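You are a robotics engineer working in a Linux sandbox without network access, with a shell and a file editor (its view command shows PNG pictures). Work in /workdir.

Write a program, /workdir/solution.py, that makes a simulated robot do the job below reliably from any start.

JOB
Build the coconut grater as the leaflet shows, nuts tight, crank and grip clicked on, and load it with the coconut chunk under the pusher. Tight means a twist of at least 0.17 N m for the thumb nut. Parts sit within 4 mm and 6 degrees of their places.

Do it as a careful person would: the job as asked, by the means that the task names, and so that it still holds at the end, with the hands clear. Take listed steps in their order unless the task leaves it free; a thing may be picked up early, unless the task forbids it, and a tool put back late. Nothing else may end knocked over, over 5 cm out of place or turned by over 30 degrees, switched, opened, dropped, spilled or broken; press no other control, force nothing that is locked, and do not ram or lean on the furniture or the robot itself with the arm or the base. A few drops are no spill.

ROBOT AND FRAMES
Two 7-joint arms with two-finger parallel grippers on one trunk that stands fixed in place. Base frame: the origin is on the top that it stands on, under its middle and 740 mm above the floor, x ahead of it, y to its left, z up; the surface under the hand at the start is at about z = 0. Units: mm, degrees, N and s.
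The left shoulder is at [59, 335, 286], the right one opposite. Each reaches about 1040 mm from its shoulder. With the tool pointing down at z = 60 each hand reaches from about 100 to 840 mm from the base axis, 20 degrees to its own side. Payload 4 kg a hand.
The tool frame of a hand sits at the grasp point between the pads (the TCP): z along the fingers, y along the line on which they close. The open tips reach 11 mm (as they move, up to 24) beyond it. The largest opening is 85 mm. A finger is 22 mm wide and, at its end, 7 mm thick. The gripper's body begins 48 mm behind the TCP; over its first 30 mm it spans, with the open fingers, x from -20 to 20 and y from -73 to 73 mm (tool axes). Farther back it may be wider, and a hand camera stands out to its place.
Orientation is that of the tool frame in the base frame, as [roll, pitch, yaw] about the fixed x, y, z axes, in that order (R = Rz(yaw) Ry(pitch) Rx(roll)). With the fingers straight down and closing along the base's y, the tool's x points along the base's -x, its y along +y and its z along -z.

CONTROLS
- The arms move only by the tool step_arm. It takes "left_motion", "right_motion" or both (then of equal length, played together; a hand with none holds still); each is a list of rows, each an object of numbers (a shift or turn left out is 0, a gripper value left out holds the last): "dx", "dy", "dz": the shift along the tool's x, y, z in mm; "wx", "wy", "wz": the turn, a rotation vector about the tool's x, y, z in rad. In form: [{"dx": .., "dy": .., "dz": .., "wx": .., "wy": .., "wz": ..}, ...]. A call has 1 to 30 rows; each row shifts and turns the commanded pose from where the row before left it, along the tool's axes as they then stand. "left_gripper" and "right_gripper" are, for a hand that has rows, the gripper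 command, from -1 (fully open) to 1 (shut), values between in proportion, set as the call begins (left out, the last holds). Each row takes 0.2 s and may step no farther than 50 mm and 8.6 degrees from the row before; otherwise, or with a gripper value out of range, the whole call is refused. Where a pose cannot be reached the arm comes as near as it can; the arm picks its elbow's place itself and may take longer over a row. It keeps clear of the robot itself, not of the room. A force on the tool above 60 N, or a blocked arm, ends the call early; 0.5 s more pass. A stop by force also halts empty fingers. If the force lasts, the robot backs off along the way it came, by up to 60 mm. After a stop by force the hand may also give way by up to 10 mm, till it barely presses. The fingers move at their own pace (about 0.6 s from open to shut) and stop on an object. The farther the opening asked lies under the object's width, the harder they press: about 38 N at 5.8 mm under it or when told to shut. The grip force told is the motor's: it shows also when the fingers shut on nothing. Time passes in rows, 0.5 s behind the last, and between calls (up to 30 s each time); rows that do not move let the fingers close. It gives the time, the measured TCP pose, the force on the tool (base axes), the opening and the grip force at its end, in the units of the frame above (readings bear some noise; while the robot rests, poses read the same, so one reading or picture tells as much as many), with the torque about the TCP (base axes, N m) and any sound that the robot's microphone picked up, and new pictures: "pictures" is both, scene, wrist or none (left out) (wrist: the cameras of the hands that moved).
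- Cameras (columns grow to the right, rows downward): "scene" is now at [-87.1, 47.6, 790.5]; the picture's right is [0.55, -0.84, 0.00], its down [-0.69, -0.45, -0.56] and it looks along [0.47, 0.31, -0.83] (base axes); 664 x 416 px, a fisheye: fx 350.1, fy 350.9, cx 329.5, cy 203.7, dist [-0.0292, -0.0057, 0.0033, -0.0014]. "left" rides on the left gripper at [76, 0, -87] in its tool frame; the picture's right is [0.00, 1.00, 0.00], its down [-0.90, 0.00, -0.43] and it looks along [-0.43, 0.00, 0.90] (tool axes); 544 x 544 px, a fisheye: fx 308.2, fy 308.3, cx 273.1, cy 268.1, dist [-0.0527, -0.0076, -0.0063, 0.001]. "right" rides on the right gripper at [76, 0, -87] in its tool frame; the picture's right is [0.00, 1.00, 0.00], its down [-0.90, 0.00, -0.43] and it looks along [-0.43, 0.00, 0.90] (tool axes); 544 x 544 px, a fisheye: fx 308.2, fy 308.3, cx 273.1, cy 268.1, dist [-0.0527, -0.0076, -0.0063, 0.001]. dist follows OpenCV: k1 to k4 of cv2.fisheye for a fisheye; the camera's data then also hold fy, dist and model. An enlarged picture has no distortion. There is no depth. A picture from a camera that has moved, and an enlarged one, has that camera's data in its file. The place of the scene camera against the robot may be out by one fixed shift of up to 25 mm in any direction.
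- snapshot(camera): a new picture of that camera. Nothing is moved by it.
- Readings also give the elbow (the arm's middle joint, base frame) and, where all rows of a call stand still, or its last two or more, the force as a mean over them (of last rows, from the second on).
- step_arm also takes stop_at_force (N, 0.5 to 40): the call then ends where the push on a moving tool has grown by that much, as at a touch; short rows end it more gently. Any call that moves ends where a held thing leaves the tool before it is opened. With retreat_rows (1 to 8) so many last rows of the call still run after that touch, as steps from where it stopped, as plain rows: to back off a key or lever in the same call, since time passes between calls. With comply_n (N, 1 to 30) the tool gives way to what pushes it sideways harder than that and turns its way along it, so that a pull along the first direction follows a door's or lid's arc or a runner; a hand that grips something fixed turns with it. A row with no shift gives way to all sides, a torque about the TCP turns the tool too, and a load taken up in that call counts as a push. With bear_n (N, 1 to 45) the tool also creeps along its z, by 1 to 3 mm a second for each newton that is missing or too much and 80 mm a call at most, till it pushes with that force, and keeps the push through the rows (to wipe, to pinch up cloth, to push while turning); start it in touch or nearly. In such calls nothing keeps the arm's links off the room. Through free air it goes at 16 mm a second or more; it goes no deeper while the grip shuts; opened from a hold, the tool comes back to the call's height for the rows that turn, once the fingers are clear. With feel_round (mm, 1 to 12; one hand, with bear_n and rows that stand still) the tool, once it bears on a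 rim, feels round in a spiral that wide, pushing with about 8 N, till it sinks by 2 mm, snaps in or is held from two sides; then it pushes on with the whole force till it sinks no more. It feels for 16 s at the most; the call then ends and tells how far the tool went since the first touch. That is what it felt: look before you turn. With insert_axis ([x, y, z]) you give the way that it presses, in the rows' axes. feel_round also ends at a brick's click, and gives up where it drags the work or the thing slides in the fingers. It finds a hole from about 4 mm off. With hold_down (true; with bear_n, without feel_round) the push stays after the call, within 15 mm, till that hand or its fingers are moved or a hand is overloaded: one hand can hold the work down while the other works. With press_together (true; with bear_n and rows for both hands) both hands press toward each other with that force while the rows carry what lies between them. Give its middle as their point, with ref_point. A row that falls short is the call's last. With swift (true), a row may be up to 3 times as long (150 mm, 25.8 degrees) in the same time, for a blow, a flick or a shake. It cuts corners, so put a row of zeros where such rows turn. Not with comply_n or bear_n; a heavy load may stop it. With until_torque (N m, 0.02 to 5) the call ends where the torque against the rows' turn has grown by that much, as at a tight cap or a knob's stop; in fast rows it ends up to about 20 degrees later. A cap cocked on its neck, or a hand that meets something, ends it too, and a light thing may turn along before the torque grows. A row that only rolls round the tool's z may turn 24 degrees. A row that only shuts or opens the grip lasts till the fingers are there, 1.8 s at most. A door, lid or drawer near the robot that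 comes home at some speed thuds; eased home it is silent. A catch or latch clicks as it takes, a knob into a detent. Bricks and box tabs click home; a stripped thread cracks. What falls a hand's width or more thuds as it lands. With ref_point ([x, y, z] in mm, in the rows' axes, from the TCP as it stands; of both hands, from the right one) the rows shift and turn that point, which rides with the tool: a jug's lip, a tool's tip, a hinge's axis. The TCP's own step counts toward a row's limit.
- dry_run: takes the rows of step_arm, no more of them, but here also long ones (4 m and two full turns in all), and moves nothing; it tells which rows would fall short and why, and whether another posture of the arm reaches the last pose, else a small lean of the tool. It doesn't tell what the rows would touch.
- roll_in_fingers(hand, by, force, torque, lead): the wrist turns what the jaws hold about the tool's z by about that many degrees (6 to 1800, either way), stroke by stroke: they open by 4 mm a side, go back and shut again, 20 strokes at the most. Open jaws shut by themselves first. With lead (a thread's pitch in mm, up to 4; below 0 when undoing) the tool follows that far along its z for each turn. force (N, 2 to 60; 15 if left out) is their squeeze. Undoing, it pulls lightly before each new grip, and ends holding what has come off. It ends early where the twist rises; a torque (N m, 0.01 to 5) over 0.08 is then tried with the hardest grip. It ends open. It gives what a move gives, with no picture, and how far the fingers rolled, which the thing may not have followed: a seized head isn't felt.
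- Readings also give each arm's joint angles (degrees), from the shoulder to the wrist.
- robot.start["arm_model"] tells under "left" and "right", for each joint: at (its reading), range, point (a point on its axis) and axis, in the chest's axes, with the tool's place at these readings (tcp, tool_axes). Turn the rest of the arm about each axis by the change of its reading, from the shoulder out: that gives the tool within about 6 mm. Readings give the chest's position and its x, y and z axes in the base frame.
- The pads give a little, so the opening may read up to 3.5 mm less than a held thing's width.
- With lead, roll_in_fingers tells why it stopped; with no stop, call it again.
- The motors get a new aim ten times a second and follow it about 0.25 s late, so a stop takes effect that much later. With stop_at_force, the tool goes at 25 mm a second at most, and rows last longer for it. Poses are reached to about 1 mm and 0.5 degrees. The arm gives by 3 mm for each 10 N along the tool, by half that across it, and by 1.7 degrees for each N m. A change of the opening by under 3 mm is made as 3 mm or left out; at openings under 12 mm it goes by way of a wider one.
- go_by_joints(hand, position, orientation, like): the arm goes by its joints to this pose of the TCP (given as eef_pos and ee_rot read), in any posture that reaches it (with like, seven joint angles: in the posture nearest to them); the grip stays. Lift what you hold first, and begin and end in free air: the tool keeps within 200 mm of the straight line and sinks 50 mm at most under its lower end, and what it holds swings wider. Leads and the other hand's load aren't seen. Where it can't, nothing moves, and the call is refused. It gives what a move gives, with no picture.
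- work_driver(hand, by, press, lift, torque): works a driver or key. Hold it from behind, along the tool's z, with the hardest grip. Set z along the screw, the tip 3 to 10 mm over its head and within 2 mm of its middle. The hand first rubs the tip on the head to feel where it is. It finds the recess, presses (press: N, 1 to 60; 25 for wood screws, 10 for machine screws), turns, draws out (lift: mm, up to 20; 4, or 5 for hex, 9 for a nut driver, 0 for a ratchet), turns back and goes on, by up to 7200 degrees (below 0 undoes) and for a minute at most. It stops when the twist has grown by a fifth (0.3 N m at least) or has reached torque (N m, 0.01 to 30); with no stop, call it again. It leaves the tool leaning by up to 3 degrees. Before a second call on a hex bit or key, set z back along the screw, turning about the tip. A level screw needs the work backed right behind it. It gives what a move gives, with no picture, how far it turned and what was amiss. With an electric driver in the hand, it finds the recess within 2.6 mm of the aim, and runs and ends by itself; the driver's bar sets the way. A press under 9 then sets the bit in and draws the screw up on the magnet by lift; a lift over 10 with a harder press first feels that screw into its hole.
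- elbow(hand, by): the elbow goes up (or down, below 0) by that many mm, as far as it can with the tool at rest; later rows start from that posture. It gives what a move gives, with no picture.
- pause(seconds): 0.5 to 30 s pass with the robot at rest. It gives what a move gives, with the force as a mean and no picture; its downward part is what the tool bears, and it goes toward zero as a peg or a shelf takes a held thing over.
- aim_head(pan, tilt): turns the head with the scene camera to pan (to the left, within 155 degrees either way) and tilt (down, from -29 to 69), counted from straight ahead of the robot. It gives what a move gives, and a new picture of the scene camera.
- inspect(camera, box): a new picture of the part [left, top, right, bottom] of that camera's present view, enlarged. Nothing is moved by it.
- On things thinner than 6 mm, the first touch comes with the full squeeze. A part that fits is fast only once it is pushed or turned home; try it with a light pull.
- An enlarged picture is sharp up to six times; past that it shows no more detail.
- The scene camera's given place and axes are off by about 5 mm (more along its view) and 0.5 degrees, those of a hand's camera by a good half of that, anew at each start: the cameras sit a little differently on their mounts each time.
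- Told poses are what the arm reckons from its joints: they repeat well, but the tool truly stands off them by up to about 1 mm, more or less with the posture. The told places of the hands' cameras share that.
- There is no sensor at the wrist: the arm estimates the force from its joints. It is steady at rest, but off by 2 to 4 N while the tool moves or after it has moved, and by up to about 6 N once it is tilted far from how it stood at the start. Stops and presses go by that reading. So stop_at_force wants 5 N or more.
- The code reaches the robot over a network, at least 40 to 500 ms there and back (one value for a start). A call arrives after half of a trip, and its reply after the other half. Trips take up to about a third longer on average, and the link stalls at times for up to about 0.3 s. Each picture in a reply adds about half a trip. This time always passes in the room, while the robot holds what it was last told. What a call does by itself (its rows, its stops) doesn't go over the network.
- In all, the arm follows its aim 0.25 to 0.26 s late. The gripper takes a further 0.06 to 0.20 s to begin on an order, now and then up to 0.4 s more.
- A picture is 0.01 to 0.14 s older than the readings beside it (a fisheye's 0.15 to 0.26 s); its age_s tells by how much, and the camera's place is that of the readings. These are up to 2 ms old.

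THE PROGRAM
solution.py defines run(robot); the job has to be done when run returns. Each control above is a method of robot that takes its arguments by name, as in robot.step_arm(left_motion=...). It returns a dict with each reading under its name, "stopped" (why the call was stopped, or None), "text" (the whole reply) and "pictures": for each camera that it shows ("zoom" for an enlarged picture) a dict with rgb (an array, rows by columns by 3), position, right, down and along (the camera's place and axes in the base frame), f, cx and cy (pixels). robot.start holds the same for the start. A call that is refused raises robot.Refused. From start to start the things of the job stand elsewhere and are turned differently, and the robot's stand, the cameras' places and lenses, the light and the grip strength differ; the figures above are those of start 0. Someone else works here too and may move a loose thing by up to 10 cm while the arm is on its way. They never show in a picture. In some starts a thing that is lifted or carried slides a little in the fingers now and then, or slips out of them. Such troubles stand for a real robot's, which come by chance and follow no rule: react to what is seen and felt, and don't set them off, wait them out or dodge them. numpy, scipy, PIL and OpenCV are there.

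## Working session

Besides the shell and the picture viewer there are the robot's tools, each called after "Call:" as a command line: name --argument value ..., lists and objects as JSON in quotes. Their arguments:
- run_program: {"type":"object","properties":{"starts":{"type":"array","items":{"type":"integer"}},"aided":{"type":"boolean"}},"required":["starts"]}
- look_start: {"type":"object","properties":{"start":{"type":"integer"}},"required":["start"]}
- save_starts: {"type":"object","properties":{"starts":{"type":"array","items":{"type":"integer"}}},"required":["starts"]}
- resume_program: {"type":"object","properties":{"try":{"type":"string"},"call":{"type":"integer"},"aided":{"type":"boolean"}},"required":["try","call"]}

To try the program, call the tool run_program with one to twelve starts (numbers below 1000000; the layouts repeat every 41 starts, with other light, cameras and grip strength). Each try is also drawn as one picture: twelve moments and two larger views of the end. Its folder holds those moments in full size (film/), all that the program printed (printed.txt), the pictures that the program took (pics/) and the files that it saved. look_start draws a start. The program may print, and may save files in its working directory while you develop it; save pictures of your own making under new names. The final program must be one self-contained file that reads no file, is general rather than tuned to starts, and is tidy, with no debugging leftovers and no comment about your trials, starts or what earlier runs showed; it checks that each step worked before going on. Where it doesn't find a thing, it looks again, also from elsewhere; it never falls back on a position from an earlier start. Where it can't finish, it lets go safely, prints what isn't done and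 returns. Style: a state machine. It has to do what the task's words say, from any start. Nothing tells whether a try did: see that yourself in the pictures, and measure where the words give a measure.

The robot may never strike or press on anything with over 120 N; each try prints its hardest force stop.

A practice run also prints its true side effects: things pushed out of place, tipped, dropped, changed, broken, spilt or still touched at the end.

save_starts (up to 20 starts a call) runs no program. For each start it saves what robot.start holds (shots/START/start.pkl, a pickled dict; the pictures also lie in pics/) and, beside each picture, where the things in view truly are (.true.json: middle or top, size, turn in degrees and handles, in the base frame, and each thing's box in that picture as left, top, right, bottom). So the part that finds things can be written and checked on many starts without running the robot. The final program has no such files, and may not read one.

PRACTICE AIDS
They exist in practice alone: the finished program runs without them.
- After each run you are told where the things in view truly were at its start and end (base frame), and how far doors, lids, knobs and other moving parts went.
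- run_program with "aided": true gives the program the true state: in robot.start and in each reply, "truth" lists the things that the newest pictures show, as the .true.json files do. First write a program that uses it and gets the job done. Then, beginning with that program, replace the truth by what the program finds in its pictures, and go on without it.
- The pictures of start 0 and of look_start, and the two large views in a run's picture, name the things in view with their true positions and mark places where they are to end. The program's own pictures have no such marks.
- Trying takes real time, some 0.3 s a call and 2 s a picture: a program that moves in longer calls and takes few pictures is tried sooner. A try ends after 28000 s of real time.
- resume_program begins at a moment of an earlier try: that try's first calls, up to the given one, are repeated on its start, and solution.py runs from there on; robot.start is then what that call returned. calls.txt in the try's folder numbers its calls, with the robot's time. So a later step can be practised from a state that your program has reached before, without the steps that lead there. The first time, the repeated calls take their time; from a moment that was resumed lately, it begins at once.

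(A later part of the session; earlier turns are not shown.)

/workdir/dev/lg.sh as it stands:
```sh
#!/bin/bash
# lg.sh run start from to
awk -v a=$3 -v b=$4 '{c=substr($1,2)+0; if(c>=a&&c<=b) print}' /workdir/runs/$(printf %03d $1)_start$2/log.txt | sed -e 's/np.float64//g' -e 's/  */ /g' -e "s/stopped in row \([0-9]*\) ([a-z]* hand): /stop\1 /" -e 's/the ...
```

```bash
cd /workdir; dev/lg.sh 39 12 112 196 | grep -v "CHOOSE\|LIFT"; echo; grep -h "end; cpu" runs/039*/log.txt
```

```text
[112 338s] locate post 0.92 d[-1.5 -2. 0.1] r[ 0. 0. -0.8] err[-1.7 -1.4 -0.5] y115.0 t0 #57
[114 340s] locate post 0.91 d[0.3 0.5 0.3] r[0. 0. 0.] err[-1.4 -0.9 -0.3] y115.0 t0 #58
[115 343s] step right 9 {'t_force': 10} [169.2, 254.0, 88.7] F [1.5, -1.2, -0.9] w 41.8 0.1 
[116 344s] step right 3 {'gripper': 1.0} [169.1, 254.1, 88.6] F [1.2, -0.9, 0.2] w 28.1 33.1 
[118 349s] CARRY post 
[119 349s] locate post 0.92 d[0.6 0.5 0.6] r[0.6 0.6 0.2] err[ 0.3 -0.9 0.9] y115.0 t1 #59
[120 351s] ALIGN post right 0.7 [-0.26, -0.01, -0.97]
[121 351s] locate base 0.69 d[-2.4 -3.5 0.4] r[-0. 0. 0.6] err[-2.3 -1.3 -0.1] y-91.0 t0 #60
[122 351s] locate post 0.96 d[-0.6 -0.1 0.9] r[0.1 0.1 0.1] err[-0.9 -0.6 1.5] y88.0 t0 #61
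[122 351s] locate base 0.77 d[ 0. -0.2 0.2] r[-0.1 0. 0.1] err[-2.3 -1.5 0.1] y-91.0 t0 #62
[122 351s] INSERT post 
[124 358s] step right 12 {'t_force': 8} [427.3, 68.5, 104.7] F [-0.1, -2.9, -4.0] w 28.1 32.6 ['stop12 force
[124 358s] !! insert: the post stopped 3 mm short of its seat
[124 358s] RECOVER post 
[125 360s] step right 8 {'t_force': 25} [427.2, 67.3, 141.6] F [0.5, -1.2, -3.6] w 28.1 32.9 
[126 364s] step right 14 {'t_force': 25} [424.5, 68.9, 208.8] F [-0.2, -1.4, -4.8] w 28.1 32.6 
[126 364s] CARRY post 
[127 364s] locate post 0.98 d[ 0.3 -0.7 -0.6] r[-0.6 -0.2 0.1] err[-0.6 -0.9 0.9] y89.0 t0 #63
[128 365s] ALIGN post right 0.4 [-0.26, 0.0, -0.97]
[129 365s] locate base 0.78 d[ 0.1 -0.3 0. ] r[ 0. -0. -0.1] err[-2.2 -1.8 0.1] y-91.0 t0 #64
[130 365s] locate post 0.95 d[ 0.2 -0.5 -0.3] r[-0. 0. 0.] err[-1. -1.2 0.5] y89.0 t1 #65
[130 365s] locate base 0.80 d[0.1 0.1 0. ] r[-0.1 0.1 -0. ] err[-2.1 -1.7 0.1] y-91.0 t0 #66
[130 365s] INSERT post 
[132 372s] step right 12 {'t_force': 8} [427.9, 67.2, 104.4] F [2.2, -1.0, -1.0] w 28.1 33.3 ['stop12 force
[132 372s] RELEASE post 
[136 379s] VERIFY post 
[137 379s] locate post 0.95 d[-0.2 -0.5 1.2] r[-0.1 0.1 0.3] err[-1.7 -1. -0.1] y89.0 t0 #67
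[137 379s] APPROACH lock pin 
[138 384s] GRASP lock pin right 12.7 [-0.22, 0.15, -0.97]
[140 386s] locate pin 0.88 d[-1.9 0.7 0. ] r[0. 0. 0.2] err[-3.4 1.4 0.1] y58.0 t0 #68
[142 388s] locate pin 0.94 d[ 0. -0. 0.2] r[-0. 0. 0.9] err[-3.5 1.1 0.2] y58.0 t0 #69
[143 391s] step right 9 {'t_force': 10} [261.5, 220.1, 27.0] F [0.4, -1.6, -1.6] w 32.4 0.0 
[144 393s] step right 3 {'gripper': 1.0} [261.4, 220.1, 27.0] F [0.2, -1.9, -1.3] w 18.0 32.8 
[146 398s] CARRY lock pin 
[147 398s] locate pin 0.91 d[-0.9 -1.3 0. ] r[0.2 0.2 0.5] err[-3.4 1.3 0.2] y58.0 t0 #70
[150 412s] ALIGN lock pin right 12.7 [0.25, -0.0, -0.97]
[151 412s] locate base 0.60 d[2.7 3.3 0.1] r[-0. -0. -0.2] err[0.6 1.7 0.2] y-91.0 t0 #71
[152 412s] locate pin 0.92 d[-0.2 1.2 -0. ] r[-0.1 -0.4 -0.1] err[ 3. 1.7 -0.1] y-91.0 t1 #72
[152 412s] locate base 0.60 d[-0.2 0.2 -0. ] r[-0. -0. 0.1] err[0.4 1.9 0.2] y-91.0 t0 #73
[152 412s] INSERT lock pin 
[154 416s] step right 18 {'t_force': 8} [333.9, 69.6, 50.8] F [1.7, -1.7, 2.3] w 18.0 32.8 ['stop4 force
[154 416s] !! insert: the lock pin stopped 54 mm short of its seat
[154 416s] RECOVER lock pin 
[155 418s] step right 2 {'t_force': 25} [330.1, 69.8, 50.7] F [3.8, -2.7, 5.4] w 18.0 32.7 
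[156 421s] step right 14 {'t_force': 25} [331.2, 69.0, 114.8] F [0.5, -2.6, -1.1] w 18.0 33.2 
[156 421s] CARRY lock pin 
[157 421s] locate pin 0.90 d[0. 0.1 0.1] r[-0.1 0.5 -0.2] err[ 3.1 2.4 -0.3] y-91.0 t1 #74
[161 431s] ALIGN lock pin right 12.3 [0.25, -0.0, -0.97]
[162 431s] locate base 0.61 d[0.3 0. 0.1] r[ 0. -0. -0.] err[0.7 1.9 0.2] y-91.0 t0 #75
[163 431s] locate pin 0.91 d[0.3 0.1 0.3] r[-0.2 0. -0.1] err[2.8 2.2 0.1] y-91.0 t0 #76
[163 431s] locate base 0.64 d[-0.2 -0.1 -0. ] r[-0. -0. -0.] err[0.5 1.9 0.2] y-91.0 t0 #77
[163 431s] INSERT lock pin 
[165 436s] step right 18 {'t_force': 8} [332.5, 70.4, 50.7] F [2.7, -0.3, 3.0] w 18.0 32.7 ['stop3 force
[165 436s] !! insert: the lock pin stopped 55 mm short of its seat
[165 436s] RECOVER lock pin 
[166 437s] step right 2 {'t_force': 25} [330.1, 70.0, 50.4] F [5.4, -0.7, 7.8] w 18.0 32.5 
[167 440s] step right 14 {'t_force': 25} [330.5, 68.7, 113.7] F [1.9, -0.8, -1.7] w 18.0 33.2 
[167 440s] CARRY lock pin 
[168 440s] locate pin 0.90 d[-0.7 0.2 -0.3] r[-0. 0.5 0.1] err[3.1 2.7 0.6] y-91.0 t1 #78
[172 451s] ALIGN lock pin right 13.0 [0.26, -0.0, -0.97]
[173 451s] locate base 0.60 d[0.3 0.1 0. ] r[ 0. 0. -0.] err[0.8 2. 0.2] y-91.0 t0 #79
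[174 451s] locate pin 0.89 d[ 0.5 -0.2 0.7] r[-0.1 -0.2 -0.2] err[3.1 2.1 0.6] y-92.0 t1 #80
[174 451s] locate base 0.59 d[-0.1 0.1 -0. ] r[-0. -0. 0.] err[0.6 2.1 0.2] y-91.0 t0 #81
[174 451s] INSERT lock pin 
[176 458s] step right 18 {'t_force': 8} [388.0, 68.4, 48.8] F [-2.0, -1.1, 2.3] w 18.0 32.8 
[176 458s] RELEASE lock pin 
[180 465s] VERIFY lock pin 
[181 465s] locate pin 0.76 d[-0.6 0.3 0.4] r[-2.7 -0.6 -0.8] err[ 2.3 2.3 -0.5] y-91.0 t3 #82
[181 465s] APPROACH drum cradle 
[185 477s] GRASP drum cradle left 1.9 [-0.0, 0.0, -1.0]
[187 479s] locate cradle 0.84 d[ 3.2 -0.8 -0.1] r[ 0. 0. -0.1] err[ 0.1 -0.2 -0.1] y-85.0 t0 #83
[189 481s] locate cradle 0.90 d[-0. -0.5 0.1] r[0. 0. 0.] err[ 0.1 -0.7 -0.1] y-85.0 t0 #84
[190 484s] step left 9 {'t_force': 10} [400.6, 270.7, 34.0] F [-0.9, -0.3, 0.9] w 72.4 0.0 
[191 486s] step left 3 {'gripper': 1.0} [400.6, 270.6, 34.2] F [-0.8, -0.8, 0.4] w 56.2 32.8 
[193 490s] CARRY drum cradle 
[194 490s] locate cradle 0.85 d[-0.3 -0.8 -0.3] r[ 0.2 0.1 -0.2] err[-0.8 0.2 -0.8] y-85.0 t0 #85
[195 493s] ALIGN drum cradle left 0.4 [-0.01, -0.01, -1.0]
[196 493s] locate base 0.73 d[-0.4 -1.5 0.1] r[0. 0. 0.1] err[0.2 0.5 0.3] y-91.0 t0 #86

[487 1620s] end; cpu 896 s
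[601 1986s] end; cpu 1079 s
[490 1765s] end; cpu 955 s
[347 1137s] end; cpu 549 s
[633 2068s] end; cpu 1284 s
[294 721s] end; cpu 283 s
```

```bash
cd /workdir; dev/lg.sh 39 9 60 300 | grep -v "CHOOSE\|locate\|merit\|STUDY\|CARRY\|LIFT\|  go \|step.*gripper"
```

```text
[62 179s] blob [ 296. -349.] 4128 crank 0.75 err[ 133.8 -525.1 -0.7] y-103.0 t88 #31
[63 179s] blob [ 333. -509.] 284 crank 0.52 err[ 73.3 -687.4 -0.7] y-103.0 t88 #32
[64 179s] blob [ 213. -455.] 199 chunk 0.42 err[ -35.3 -473.1 -0.2] y111.0 t0 #33
[65 179s] blob [ 330. -270.] 110 nut 0.62 err[ -2. -202.1 -0.2] y131.0 t0 #34
[69 216s] blob [ 376. -372.] 3108 crank 0.58 err[ 45.3 -564.7 -0.7] y-103.0 t88 #35
[70 216s] blob [ 213. -301.] 1434 crank 0.67 err[ -84.9 -486. -0.7] y-103.0 t88 #36
[71 216s] blob [ 340. -508.] 335 crank 0.52 err[ 70.6 -667.4 -0.7] y-103.0 t88 #37
[72 216s] blob [ 221. -454.] 147 nut 0.56 err[-112.7 -377. -0.1] y131.0 t0 #38
[73 216s] blob [ 332. -269.] 115 nut 0.73 err[ -9.1 -200. -0.1] y131.0 t0 #39
[80 259s] preference 33
[84 271s] preference 90
[86 276s] go right dq 34 off 4.9 [ 53. 32. -22. 109. -22. 9. 70.] [200.9, 233.5, 156.4] []
[88 279s] preference 8
[94 292s] preference 18
[94 292s] APPROACH crank 
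[96 308s] GRASP crank left 12.0 [0.1, 0.42, -0.9]
[101 315s] step left 9 {'t_force': 10} [270.7, 164.7, 27.9] F [-1.4, 0.7, -0.2] w 22.7 0.1 
[106 328s] SET_DOWN crank left 10.9 [-0.34, 0.32, -0.89]
[109 333s] step left 7 {'t_force': 7} [165.6, 58.8, 29.2] F [-1.4, -0.2, 1.2] w 8.7 43.6 ['stop7 force
[114 340s] APPROACH base 
[116 346s] GRASP base left 0.5 [-0.0, -0.0, -1.0]
[121 353s] step left 9 {'t_force': 10} [456.5, 128.7, 40.7] F [-0.6, 1.5, -1.1] w 56.8 0.1 
[122 355s] SHIFT_BASE base 
[132 375s] APPROACH catch bowl 
[133 382s] GRASP catch bowl left 0.7 [-0.15, 0.09, -0.99]
[138 389s] step left 10 {'t_force': 10} [481.4, 298.0, 49.3] F [-0.7, 2.0, -0.2] w 22.1 0.0 
[143 399s] ALIGN catch bowl left 0.3 [-0.16, -0.09, -0.98]
[145 399s] INSERT catch bowl 
[147 404s] step left 5 {'t_force': 8} [396.7, 194.2, 65.5] F [-3.0, 0.9, 4.8] w 3.9 40.3 
[147 404s] RELEASE catch bowl 
[151 410s] VERIFY catch bowl 
[152 410s] APPROACH post 
[153 414s] GRASP post left 2.1 [-0.17, 0.2, -0.97]
[158 421s] step left 10 {'t_force': 10} [246.4, 272.8, 88.8] F [-3.2, 0.9, -1.5] w 42.0 0.1 
[163 430s] ALIGN post left 0.7 [-0.23, 0.12, -0.96]
[165 430s] INSERT post 
[167 436s] step left 12 {'t_force': 8} [425.6, 136.3, 105.1] F [-0.7, 2.2, -1.0] w 28.0 44.0 ['stop12 force
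[167 436s] RELEASE post 
[171 443s] VERIFY post 
[172 443s] APPROACH lock pin 
[176 452s] GRASP lock pin right 6.0 [0.0, -0.26, -0.97]
[181 460s] step right 10 {'t_force': 10} [218.2, -18.1, 26.8] F [-1.2, 0.8, 0.4] w 31.9 0.0 
[184 465s] step right 9 {} [218.9, -17.4, 156.0] F [-0.4, -0.2, -0.7] w 0.0 34.8 ['stop5 the held thing left the tool; the commanded pose is now the']
[184 465s] !! lift: the right arm did not get through
[184 465s] RECOVER lock pin 
[186 470s] step right 11 {'t_force': 25} [218.1, -18.0, 210.7] F [-1.0, 0.7, -0.8] w 31.9 0.0 
[186 470s] SEARCH 
[189 474s] blob [220. -87.] 192 pin 0.99 err[ 3.6 26. 26.5] y177.0 t0 #75
[190 474s] blob [ 217. -115.] 68 pin 0.98 err[ 1.9 1.2 -0. ] y177.0 t0 #76
[191 474s] blob [140. 148.] 16 none #77
[191 474s] APPROACH thumb nut 
[195 499s] GRASP thumb nut left 7.8 [0.0, -0.0, -1.0]
[200 505s] step left 9 {'t_force': 10} [379.9, 16.2, 34.1] F [-0.9, 2.0, -1.1] w 37.5 0.2 
[206 517s] SET_DOWN thumb nut left 6.6 [-0.01, 0.0, -1.0]
[209 522s] step left 7 {'t_force': 7} [423.2, 324.5, 33.9] F [-2.3, 1.0, 1.1] w 24.9 44.0 
[214 528s] APPROACH crank grip 
[217 549s] GRASP crank grip left 11.0 [-0.21, -0.06, -0.98]
[222 555s] step left 10 {'t_force': 10} [278.1, -123.4, 27.4] F [-1.2, 1.4, -0.8] w 35.6 0.0 
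[227 569s] SET_DOWN crank grip left 10.0 [-0.16, -0.16, -0.97]
[230 574s] step left 7 {'t_force': 7} [293.8, -163.8, 27.8] F [-2.1, 1.1, 1.3] w 19.9 44.6 
[235 581s] APPROACH coconut chunk 
[236 595s] GRASP coconut chunk left 7.8 [-0.24, -0.09, -0.97]
[241 601s] step left 10 {'t_force': 10} [267.4, 25.0, 42.5] F [-1.4, -0.7, -0.8] w 38.1 0.0 
[246 612s] SET_DOWN coconut chunk left 7.2 [-0.26, 0.0, -0.96]
[249 617s] step left 7 {'t_force': 7} [247.9, 89.9, 42.6] F [-0.5, 2.6, 2.8] w 24.1 12.3 
[254 623s] APPROACH thumb nut 
[255 637s] GRASP thumb nut left 7.1 [-0.0, 0.0, -1.0]
[260 644s] step left 10 {'t_force': 10} [334.6, -71.8, 34.1] F [-1.7, 2.3, -0.4] w 38.4 0.1 
[265 653s] SET_DOWN thumb nut left 6.6 [-0.0, 0.0, -1.0]
[268 658s] step left 7 {'t_force': 7} [316.8, -54.8, 34.2] F [-0.1, 1.5, -0.2] w 24.9 43.2 
[273 665s] APPROACH pusher 
[274 679s] GRASP pusher left 6.8 [-0.01, 0.0, -1.0]
[279 686s] step left 9 {'t_force': 10} [413.0, -104.7, 55.7] F [-0.9, 1.0, -2.2] w 46.5 0.1 
[284 695s] SET_DOWN pusher left 6.4 [0.02, -0.0, -1.0]
[287 700s] step left 7 {'t_force': 7} [441.8, -71.7, 55.9] F [-0.1, 0.8, 1.6] w 31.9 43.9 
[292 707s] FINISH pusher 
[294 721s] !! Not done: lock pin, drum cradle, grater drum, feed hood, thumb nut, thumb nut, crank, crank grip, coconut chunk, pusher
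[294 721s] end; cpu 283 s
```

```bash
cd /workdir; wc -l src/*.py; ls dev runs | head -150
```

```text
    94 src/a_geom.py
   151 src/b_shapes.py
   259 src/c_parts.py
   212 src/d_view.py
   152 src/e_room.py
   163 src/f_arm.py
   142 src/g_plan.py
   203 src/h2_survey.py
   170 src/h_scene.py
   301 src/i_choice.py
   126 src/j_body.py
   447 src/k_job.py
  2420 total
dev:
base.py
build.py
common.py
dims.pkl
dims.py
dims2.pkl
e1.py
e10.py
e11.py
e12.py
e13.py
e14.py
e15.py
e16.py
e17.py
e2.py
e20.py
e21.py
e3.py
e4.py
e5.py
e6.py
e7.py
e8.py
e9.py
fake.py
fit2.py
fitdims.py
fitfinger.py
hook.py
k_job_old.txt
kin.py
layouts.py
lg.sh
load.py
load2.py
ortho.py
sheet.py
t1.py
t10.py
t11.py
t12.py
t13.py
t14.py
t15.py
t16.py
t17.py
t18.py
t19.py
t2.py
t20.py
t21.py
t22.py
t23.py
t24.py
t25.py
t26.py
t27.py
t28.py
t3.py
t30.py
t31.py
t32.py
t4.py
t5.py
t6.py
t7.py
t8.py
t9.py
truth.py
util.py

runs:
002_start0
003_start0
004_start0
005_start0
006_start0
007_start0
008_start0
009_start0
010_start0
011_start0
012_start0
013_start0
014_start0
015_start0
016_start0
017_start0
018_start0
019_start0
020_start0
021_start0
022_start0
023_start0
024_start0
025_start0
026_start7
027_start0
028_start0
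029_start0
030_start0
031_start0
032_start0
033_start0
035_start0
036_start0
037_start0
037_start13
037_start7
038_start1
038_start10
038_start12
038_start14
038_start19
038_start21
038_start22
038_start25
038_start26
038_start27
038_start4
038_start9
039_start0
039_start1
039_start12
039_start4
039_start7
039_start9
```

```bash
cd /workdir; cat src/k_job.py
```

```text
# ----------------------------------------------------------------------------
# The job, as a state machine.
# ----------------------------------------------------------------------------

class State(Enum):
    START = auto()
    SURVEY = auto()
    SEARCH = auto()
    STUDY = auto()
    CHOOSE = auto()
    APPROACH = auto()
    GRASP = auto()
    SHIFT_BASE = auto()
    LIFT = auto()
    CARRY = auto()
    SET_DOWN = auto()
    STEADY = auto()
    ALIGN = auto()
    INSERT = auto()
    SCREW = auto()
    CLICK = auto()
    RELEASE = auto()
    VERIFY = auto()
    RECOVER = auto()
    FINISH = auto()
    DONE = auto()


class Job:
    MOST_MISHAPS = 30
    NUT_TORQUE = 0.24

    def __init__(self, robot):
        self.scene = Scene()
        self.body = Body(robot, self.scene)
        self.scout = Scout(self.body, self.scene)
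        self.link, self.arms = self.body.link, self.body.arms
        self.part = self.plan = self.home = self.base_goal = self.helper = None
        self.plans = []
        self.mishaps = 0

    def run(self, state=State.START):
        while state is not State.DONE:
            try:
                state = getattr(self, state.name.lower())()
            except (Mishap, self.link.robot.Refused) as mishap:
                print(f'{state.name.lower()}: {mishap}')
                self.mishaps += 1
                state = State.DONE if self.mishaps > self.MOST_MISHAPS + 4 else State.RECOVER

    @property
    def arm(self):
        return self.plan.arm

    # ----- What the states share -----

    def sight(self, view, part, guess, spread, laden=False):
        """Looks for a part near a guess, if laden with all that is fitted on it; tells how well it matches."""
        group = self.scene.group(part) if laden else [part]
        shape = part.kind.shape if len(group) == 1 else \
            Shape([piece.placed(inverse(part.pose) @ p.pose) for p in group for piece in p.kind.shape.pieces])
        frame = guess if part.fitted and part.host else None
        found, score = locate([self.scene.screened(view, *group)], shape, guess, spread, frame)
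        if score > 0.55 * part.kind.par:
            self.scene.move(part, found)
        return score / part.kind.par

    def sight_hold(self, view):
        """Finds how the part lies in the fingers; tells whether that is still near enough to the grasp meant."""
        part, arm = self.part, self.arm
        if not self.holding():
            raise Mishap(f'the {part.kind.label} has left the fingers')
        part.pose = arm.tool @ part.held
        view = self.scene.screened(view, part)
        pinch = arm.tool @ shift(0, 0, tip_reach(arm.width) - 8)
        found, score = locate([view], part.kind.shape, part.pose, (1.5, 0.7, 1, 1, 2, 1), pinch)
        if score < 0.85 * part.kind.par:
            slid, better = locate([view], part.kind.shape, part.pose, (6, 0.7, 7, 1, 17, 1), pinch, seeds=6)
            found = slid if better > score + 0.08 else found
        part.pose, part.held = found, inverse(arm.tool) @ found
        arm.load = cover(part.kind.solids, part.held)
        distance, angle = gap(pinch, found @ self.plan.grasp.tool @ inverse(arm.tool) @ pinch)
        return distance < 4.5 and angle < 9

    def holding(self):
        return self.arm.width > max(self.plan.grasp.width - 4, 2) and self.arm.reading('grip_force') > 5

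    def let_go(self):
        """Opens the fingers where they are and draws them back."""
        arm, tool = self.arm, self.arm.tool
        arm.follow(paced(arm.aim, tool, 4) + [tool])
        arm.set_jaws(self.plan.grasp.opening)
        self.part.held, arm.load, arm.way_out = None, np.zeros((0, 4)), [tool @ LOOK]
        arm.glide(tool @ shift(0, 0, -30), stride=10)
        arm.glide(tool @ LOOK)
        arm.way_out = []

    def let_go_of_chute(self):
        if self.helper:
            arm, grasp, self.helper = self.helper.arm, self.helper.grasp, None
            tool = self.scene.hood.ideal @ grasp.tool
            if gap(arm.tool, tool)[0] < 15:
                arm.follow(paced(arm.aim, tool, 4) + [tool])
            arm.set_jaws(grasp.opening)
            arm.back_out()

    def lose(self, part):
        for p in self.scene.group(part):
            p.lost = True
        self.scout.sightings = []

    def fail(self, what):
        self.part.failures.append((self.arm.side, self.plan.grasp))
        raise Mishap(f'the {self.part.kind.label} {what}')

    # ----- Finding the parts -----

    def start(self):
        """Parks the arms, finds how their cameras sit, and from them the table's edges."""
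        ys = [arm.tool[1, 3] for arm in self.arms]
        self.scene.furnish(np.linspace(min(-425, ys[1] - 90), max(442, ys[0] + 90), 6), np.full(6, 490.0))
        if not self.body.park_both():
            raise Mishap('the arms find no way to their rests')
        for arm in self.arms:
            if arm.width < OPEN - 2:
                arm.set_jaws(OPEN)
            if not (arm.calibrate() or arm.calibrate()):
                print(f'the {arm.side} camera is used as told')
        self.scene.furnish(*table_edges([self.scout.overview(arm) for arm in self.arms]))
        return State.SURVEY

    def survey(self):
        """Looks over the whole table for the parts, and for how high everything else stands."""
        overviews = [self.scout.look_over(target, 470, Z) for target in self.scene.lookouts]
        if sum(overview is not None for overview in overviews) < 5:
            raise Mishap('the table cannot be looked over')
        self.scene.heights = heights([overview for overview in overviews if overview], self.scene.area)
        self.scout.assign()
        return State.CHOOSE

    def search(self):
        """Looks for a missing part: where it was last, then all over the table, from above and aslant."""
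        scene = self.scene
        part = next(part for part in scene.parts if part.lost)
        slants = [Z, apply(turn(X, 30), Z), apply(turn(X, -30), Z)]
        places, looks = scene.lookouts, []
        if part.pose is not None:
            last = np.append(part.middle[:2], 20)
            places = sorted(places, key=lambda place: np.linalg.norm(place - last))
            looks = [(last, 420, slant) for slant in slants[:2]]
        for k, look in enumerate(looks + [(place, 430, slant) for slant in slants for place in places]):
            if self.scout.assign():
                return State.CHOOSE
            self.scout.look_over(*look, all_rests=part.pose is not None or k >= len(places))
        return State.CHOOSE if self.scout.assign() else State.FINISH

    def study(self):
        doubtful = [part for part in self.scene.parts if part.doubtful]
        part = min(doubtful, key=lambda p: min(np.linalg.norm(arm.tool[:3, 3] - p.middle) + 200 * arm.resting for arm in self.arms))
        if not self.scout.study(part):
            self.scene.decoys.append(Sighting(part.kind, part.pose, 0.0))
            for p in self.scene.group(part):
                p.lost = True
            self.scene.sort_clutter()
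        part.doubtful = False
        return State.CHOOSE

    # ----- Fetching -----

    def errands(self):
        """The parts that might be fetched next, the most pressing first."""
        scene, due = self.scene, self.scene.due
        if due is scene.parts[1] and not scene.base.checked:
            self.base_goal = better_base(scene, self.arms) if scene.base.moves < 2 else None
            scene.base.checked = True
        if self.base_goal is not None:
            yield from in_the_way(scene, self.base_goal)
            yield scene.base
            self.base_goal = None
        for part in scene.parts:
            if not part.fitted and part is not due and not part.checked and cornered(scene, part, self.arms):
                yield part
        yield due
        yield from blockers(scene, due, self.arms)

    def choose(self):
        if any(part.doubtful for part in self.scene.parts):
            return State.STUDY
        if any(part.lost for part in self.scene.parts):
            return State.SEARCH
        for part in self.errands() if self.scene.due else ():
            self.plans = Planner(self.scene, part, self.arms).fetch_plans()
            if self.plans:
                self.part = part
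                return State.APPROACH
        return State.FINISH

    def approach(self):
        for self.plan in self.plans:
            if self.body.reach(self.arm, self.plan.first):
                return State.GRASP
            self.part.failures.append((self.arm.side, self.plan.grasp))
        raise Mishap(f'there is no way to the {self.part.kind.label}')

    def grasp(self):
        """Closes in on the part in two steps, looking before each, and grips it."""
        part, arm, grasp = self.part, self.arm, self.plan.grasp
        arm.set_jaws(grasp.opening)
        arm.way_out = [arm.tool]
        for slack, least in ((4, 0.66), (1.2, 0.55)):
            if self.sight(arm.look(part.corners()), part, part.pose, on_table(part.kind, part.pose, slack, 1.3 * slack)) < least:
                self.lose(part)
                self.fail('is not where it was')
            tool = part.pose @ self.plan.turned @ grasp.tool
            if slack > 2:
                arm.glide(tool @ shift(0, 0, -45))
        if arm.feel(tool, 10) and gap(arm.tool, tool)[0] > 2:
            self.lose(part)
            self.fail('or something beside it met the fingers')
        arm.set_jaws(grasp.width - 3 if part.fastening == 'drops' else 0)
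        if not self.holding():
            arm.follow([arm.aim] * 2)
        if not self.holding() or arm.width > grasp.width + 4:
            self.lose(part)
            self.fail('is not between the fingers')
        if part is self.scene.base:
            return State.SHIFT_BASE
        arm.way_out = [drawn_out(part, arm.aim)]
        part.pose = part.pose @ self.plan.turned
        part.held = inverse(arm.tool) @ part.pose
        arm.load = cover(part.kind.solids, part.held)
        return State.LIFT

    def shift_base(self):
        """Slides the base a little, to where there is room for the crank."""
        base, arm = self.part, self.arm
        goal = self.base_goal @ inverse(base.pose) @ arm.aim
        arm.follow(paced(arm.aim, moved(arm.aim, 3 * Z), 2) + paced(moved(arm.aim, 3 * Z), moved(goal, 3 * Z), 4) + [goal] * 2)
        self.scene.move(base, self.base_goal)
        self.base_goal, base.doubtful = None, True
        base.moves += 1
        self.let_go()
        for part in self.scene.parts:
            part.checked = False
        return State.CHOOSE

    def lift(self):
        top = self.arm.way_out[0]
        self.arm.glide(between(self.arm.aim, top, [0.2])[0], stride=8)
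        self.arm.glide(top)
        self.arm.way_out = []
        return State.CARRY

    def carry(self):
        """Takes the part over its seat, or over a free spot if it has to be gripped anew."""
        part, arm, grasp = self.part, self.arm, self.plan.grasp
        firm = self.sight_hold(arm.look(part.corners(arm.tool @ part.held)))
        fitting = grasp.fitting and firm and part.misses < 4 and self.mishaps < self.MOST_MISHAPS
        for plan in Planner(self.scene, part, self.arms).carry_plans(arm, replace(grasp, tool=inverse(part.held), fitting=fitting)):
            if self.body.reach(arm, plan.first):
                self.plan = replace(plan, grasp=grasp)
                return State.SET_DOWN if plan.spot is not None else State.STEADY if plan.helper else State.ALIGN
        raise Mishap(f'there is no way to carry the {part.kind.label}')

    def set_down(self):
        part, arm = self.part, self.arm
        before = part.held
        self.sight_hold(arm.look(part.corners(arm.tool @ part.held)))
        if gap(before, part.held)[1] > 8:
            return State.CARRY
        spot = self.plan.spot @ self.plan.turned
        tool = spot @ inverse(part.held)
        arm.way_out = [arm.tool]
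        arm.glide(moved(tool, 20 * Z))
        arm.feel(moved(tool, -2 * Z), 7, 3.5)
        part.pose, part.checked, part.misses = spot, False, 0
        part.moves += 1
        self.let_go()
        if self.sight(arm.look(part.corners()), part, spot, on_table(part.kind, spot, 6, 10)) < 0.66:
            self.lose(part)
        return State.CHOOSE if self.mishaps < self.MOST_MISHAPS and part.moves < 10 else State.FINISH

    # ----- Fitting -----

    def steady(self):
        """The other hand grips the chute, which squares the grater's head, and bears down on it."""
        plan, base = self.plan.helper, self.scene.base
        arm = plan.arm
        if not self.body.travel(arm, plan.first):
            self.fail('leaves the other hand no way to the chute')
        arm.set_jaws(plan.grasp.opening)
        self.sight_base(arm)
        tool = self.scene.hood.ideal @ plan.grasp.tool
        self.helper, arm.way_out = plan, [arm.tool]
        arm.glide(tool @ shift(0, 0, -45))
        if arm.feel(tool, 10) and gap(arm.tool, tool)[0] > 4:
            raise Mishap('the fingers met the chute')
        arm.set_jaws(0)
        if abs(arm.width - plan.grasp.width) > 4:
            raise Mishap('the chute is not between the fingers')
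        arm.follow([moved(tool, -depth * Z) for depth in (2, 4, 6, 8, 8)])
        return State.ALIGN

    def sight_base(self, arm):
        """Checks that the grater stands where it did, and follows it if it has slid."""
        base = self.scene.base
        view = arm.look(base.corners())
        if self.sight(view, base, base.pose, base.play) < 0.55 and self.sight(view, base, base.pose, (12, 12, 0, 0, 0, 6), True) > 0.55:
            self.sight(view, base, base.pose, base.play)

    def align(self):
        """From one picture, finds both the seat and how the part lies in the fingers."""
        part, arm, host = self.part, self.arm, self.part.host
        planned = part.held
        part.pose = arm.tool @ part.held
        if not self.helper:
            self.sight_base(arm)
        view = arm.look(np.concatenate([part.corners(), part.corners(part.target), host.corners()]))
        firm = self.sight_hold(view)
        if not firm or gap(planned, part.held)[1] > 5:
            self.let_go_of_chute()
            return State.CARRY
        for p in host.lineage[1:]:
            self.sight(view, p, p.target, p.play, True)
        if self.sight(view, host, host.pose, (0.7, 0.7, 0.3, 0.3, 0.3, 0 if host.kind.turned else 0.7)) < 0.5:
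            part.misses += 4
            self.lose(self.scene.base)
            raise Mishap(f'the {host.kind.label} is not where it was')
        return State.INSERT

    def insert(self):
        """Feels the part into its seat; after a miss it aims a little to one side."""
        part, arm, way = self.part, self.arm, self.part.inward
        aside = swing(Z, way)[:3, :3] @ level(137.5 * len(part.failures)) * (1.2 if len(part.failures) > 1 else 0)
        self.home = moved(part.target @ self.plan.turned @ inverse(part.held), aside)
        if part.fastening == 'screws':
            self.home = self.home @ part.held @ turn(Z, STROKE) @ inverse(part.held)
        hover, before, end, _ = fit_path(part, self.home)
        arm.way_out = [hover]
        arm.glide(before)
        arm.way_out = [before, hover]
        self.link.heard = ''
        arm.feel(end if part.fastening == 'drops' else moved(end, 2 * way), 8, 2.5 if part.fastening == 'screws' else 3.5)
        short = (end - arm.tool)[:3, 3] @ way
        if not self.holding() or short > {'screws': 8, 'clicks': 6}.get(part.fastening, 2.5):
            part.misses += 1
            self.fail(f'stopped {short:.0f} mm short of its seat')
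        return {'screws': State.SCREW, 'clicks': State.CLICK}.get(part.fastening, State.RELEASE)

    def screw(self):
        """Runs the nut down in light strokes that slip when it is snug, then tightens it to a measured twist."""
        part, arm, opening = self.part, self.arm, self.plan.grasp.width + 8
        height = (self.home - arm.tool)[:3, 3] @ part.inward
        square = moved(part.target @ self.plan.turned @ self.plan.grasp.tool, -part.inward * (height - 1.5))

        def at(*shares):
            return [square @ turn(Z, STROKE * share) for share in shares]

        arm.follow(paced(arm.aim, *at(-1), 2) + at(-1, -2 / 3, -1 / 3, 0, 1 / 3, 2 / 3, 1))
        for strokes in (43, 8, 8, 16):
            for _ in range(strokes):
                arm.follow(between(arm.aim, *at(-1), (0, 1 / 3, 2 / 3, 1)), opening)
                arm.follow(at(-1, -1 / 3, 1 / 3, 1), self.plan.grasp.width - 2.5)
            arm.follow(at(1, 1 / 3, -1 / 3, -1, -1), opening)
            reply = self.link.call('roll_in_fingers', hand=arm.side, by=1.7 * STROKE, torque=self.NUT_TORQUE, lead=1)
            arm.aim = arm.tool
            tight = 'rose to the torque' in reply['text']
            if tight:
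                break
        arm.glide(*at(0))
        if not tight:
            self.let_go()
            part.pose = moved(part.target, -part.inward * height)
            self.fail('does not get tight')
        return State.RELEASE

    def click(self):
        """Pushes harder step by step until the part snaps on."""
        arm, way = self.arm, self.part.inward
        start = arm.aim
        for depth in np.arange(2.5, 36, 2.5):
            if 'snap' in self.link.heard or -arm.force @ way > 50 or arm.follow([moved(start, way * depth)] * 3):
                break
        arm.follow(paced(arm.aim, self.home, 4) + [self.home] * 2)
        if 'snap' not in self.link.heard and not arm.feel(moved(self.home, -9 * way), 8, 2):
            self.part.misses += 2
            self.fail('does not click on')
        return State.RELEASE

    def release(self):
        self.part.pose = self.part.target
        self.let_go()
        self.part.fitted = True
        self.let_go_of_chute()
        return State.VERIFY

    def seated(self, view):
        """Tells whether the picture shows the part on its seat."""
        part = self.part
        for p in part.host.lineage[1:]:
            self.sight(view, p, p.target, p.play, True)
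        spread = (*np.maximum(part.play[:5], 1.5), 0 if part.kind.turned else max(part.play[5], 2))
        return self.sight(view, part, part.target, spread) > 0.6 and gap(part.pose, part.target)[0] < 3.5

    def verify(self):
        part, arm = self.part, self.arm
        for slant in (None, Z, part.host.pose[:3, :3] @ unit((1, 1, 1.5)), part.host.pose[:3, :3] @ unit((1, -1, 1.5))):
            arm = arm if slant is None else self.body.see(part.middle, 290, [slant])
            if arm and self.seated(arm.look(np.concatenate([part.corners(), part.host.corners()]))):
                return State.CHOOSE
        part.fitted = False
        self.lose(part)
        self.fail('is not on its seat')

    # ----- Mishaps, and the end -----

    def recover(self):
        """Gets the hands clear, and goes on with what is still held or else with a fresh look."""
        part = self.part
        for arm in self.arms:
            arm.aim = arm.tool
        if self.scene.heights is None:
            return State.START if self.mishaps < 3 else State.FINISH
        if part and part.held is not None and not self.holding():
            part.pose = moved(self.arm.tool @ part.held, -(self.arm.tool[2, 3] - 20) * Z)
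            part.held, self.arm.load = None, np.zeros((0, 4))
            self.lose(part)
        if self.plan:
            if part.held is None:
                self.arm.set_jaws(self.plan.grasp.opening)
            if not self.arm.back_out() and part.held is not None:
                self.part.pose = self.arm.tool @ part.held
                self.let_go()
            self.let_go_of_chute()
        if part and part.held is not None:
            return State.CARRY
        return State.CHOOSE if self.mishaps < self.MOST_MISHAPS else State.FINISH

    def finish(self):
        self.body.park_both()
        left = [part.kind.label for part in self.scene.parts if not part.fitted]
        print('Not done: ' + ', '.join(left) if left else 'The grater is built and loaded.')
        return State.DONE


def run(robot):
    Job(robot).run()
```

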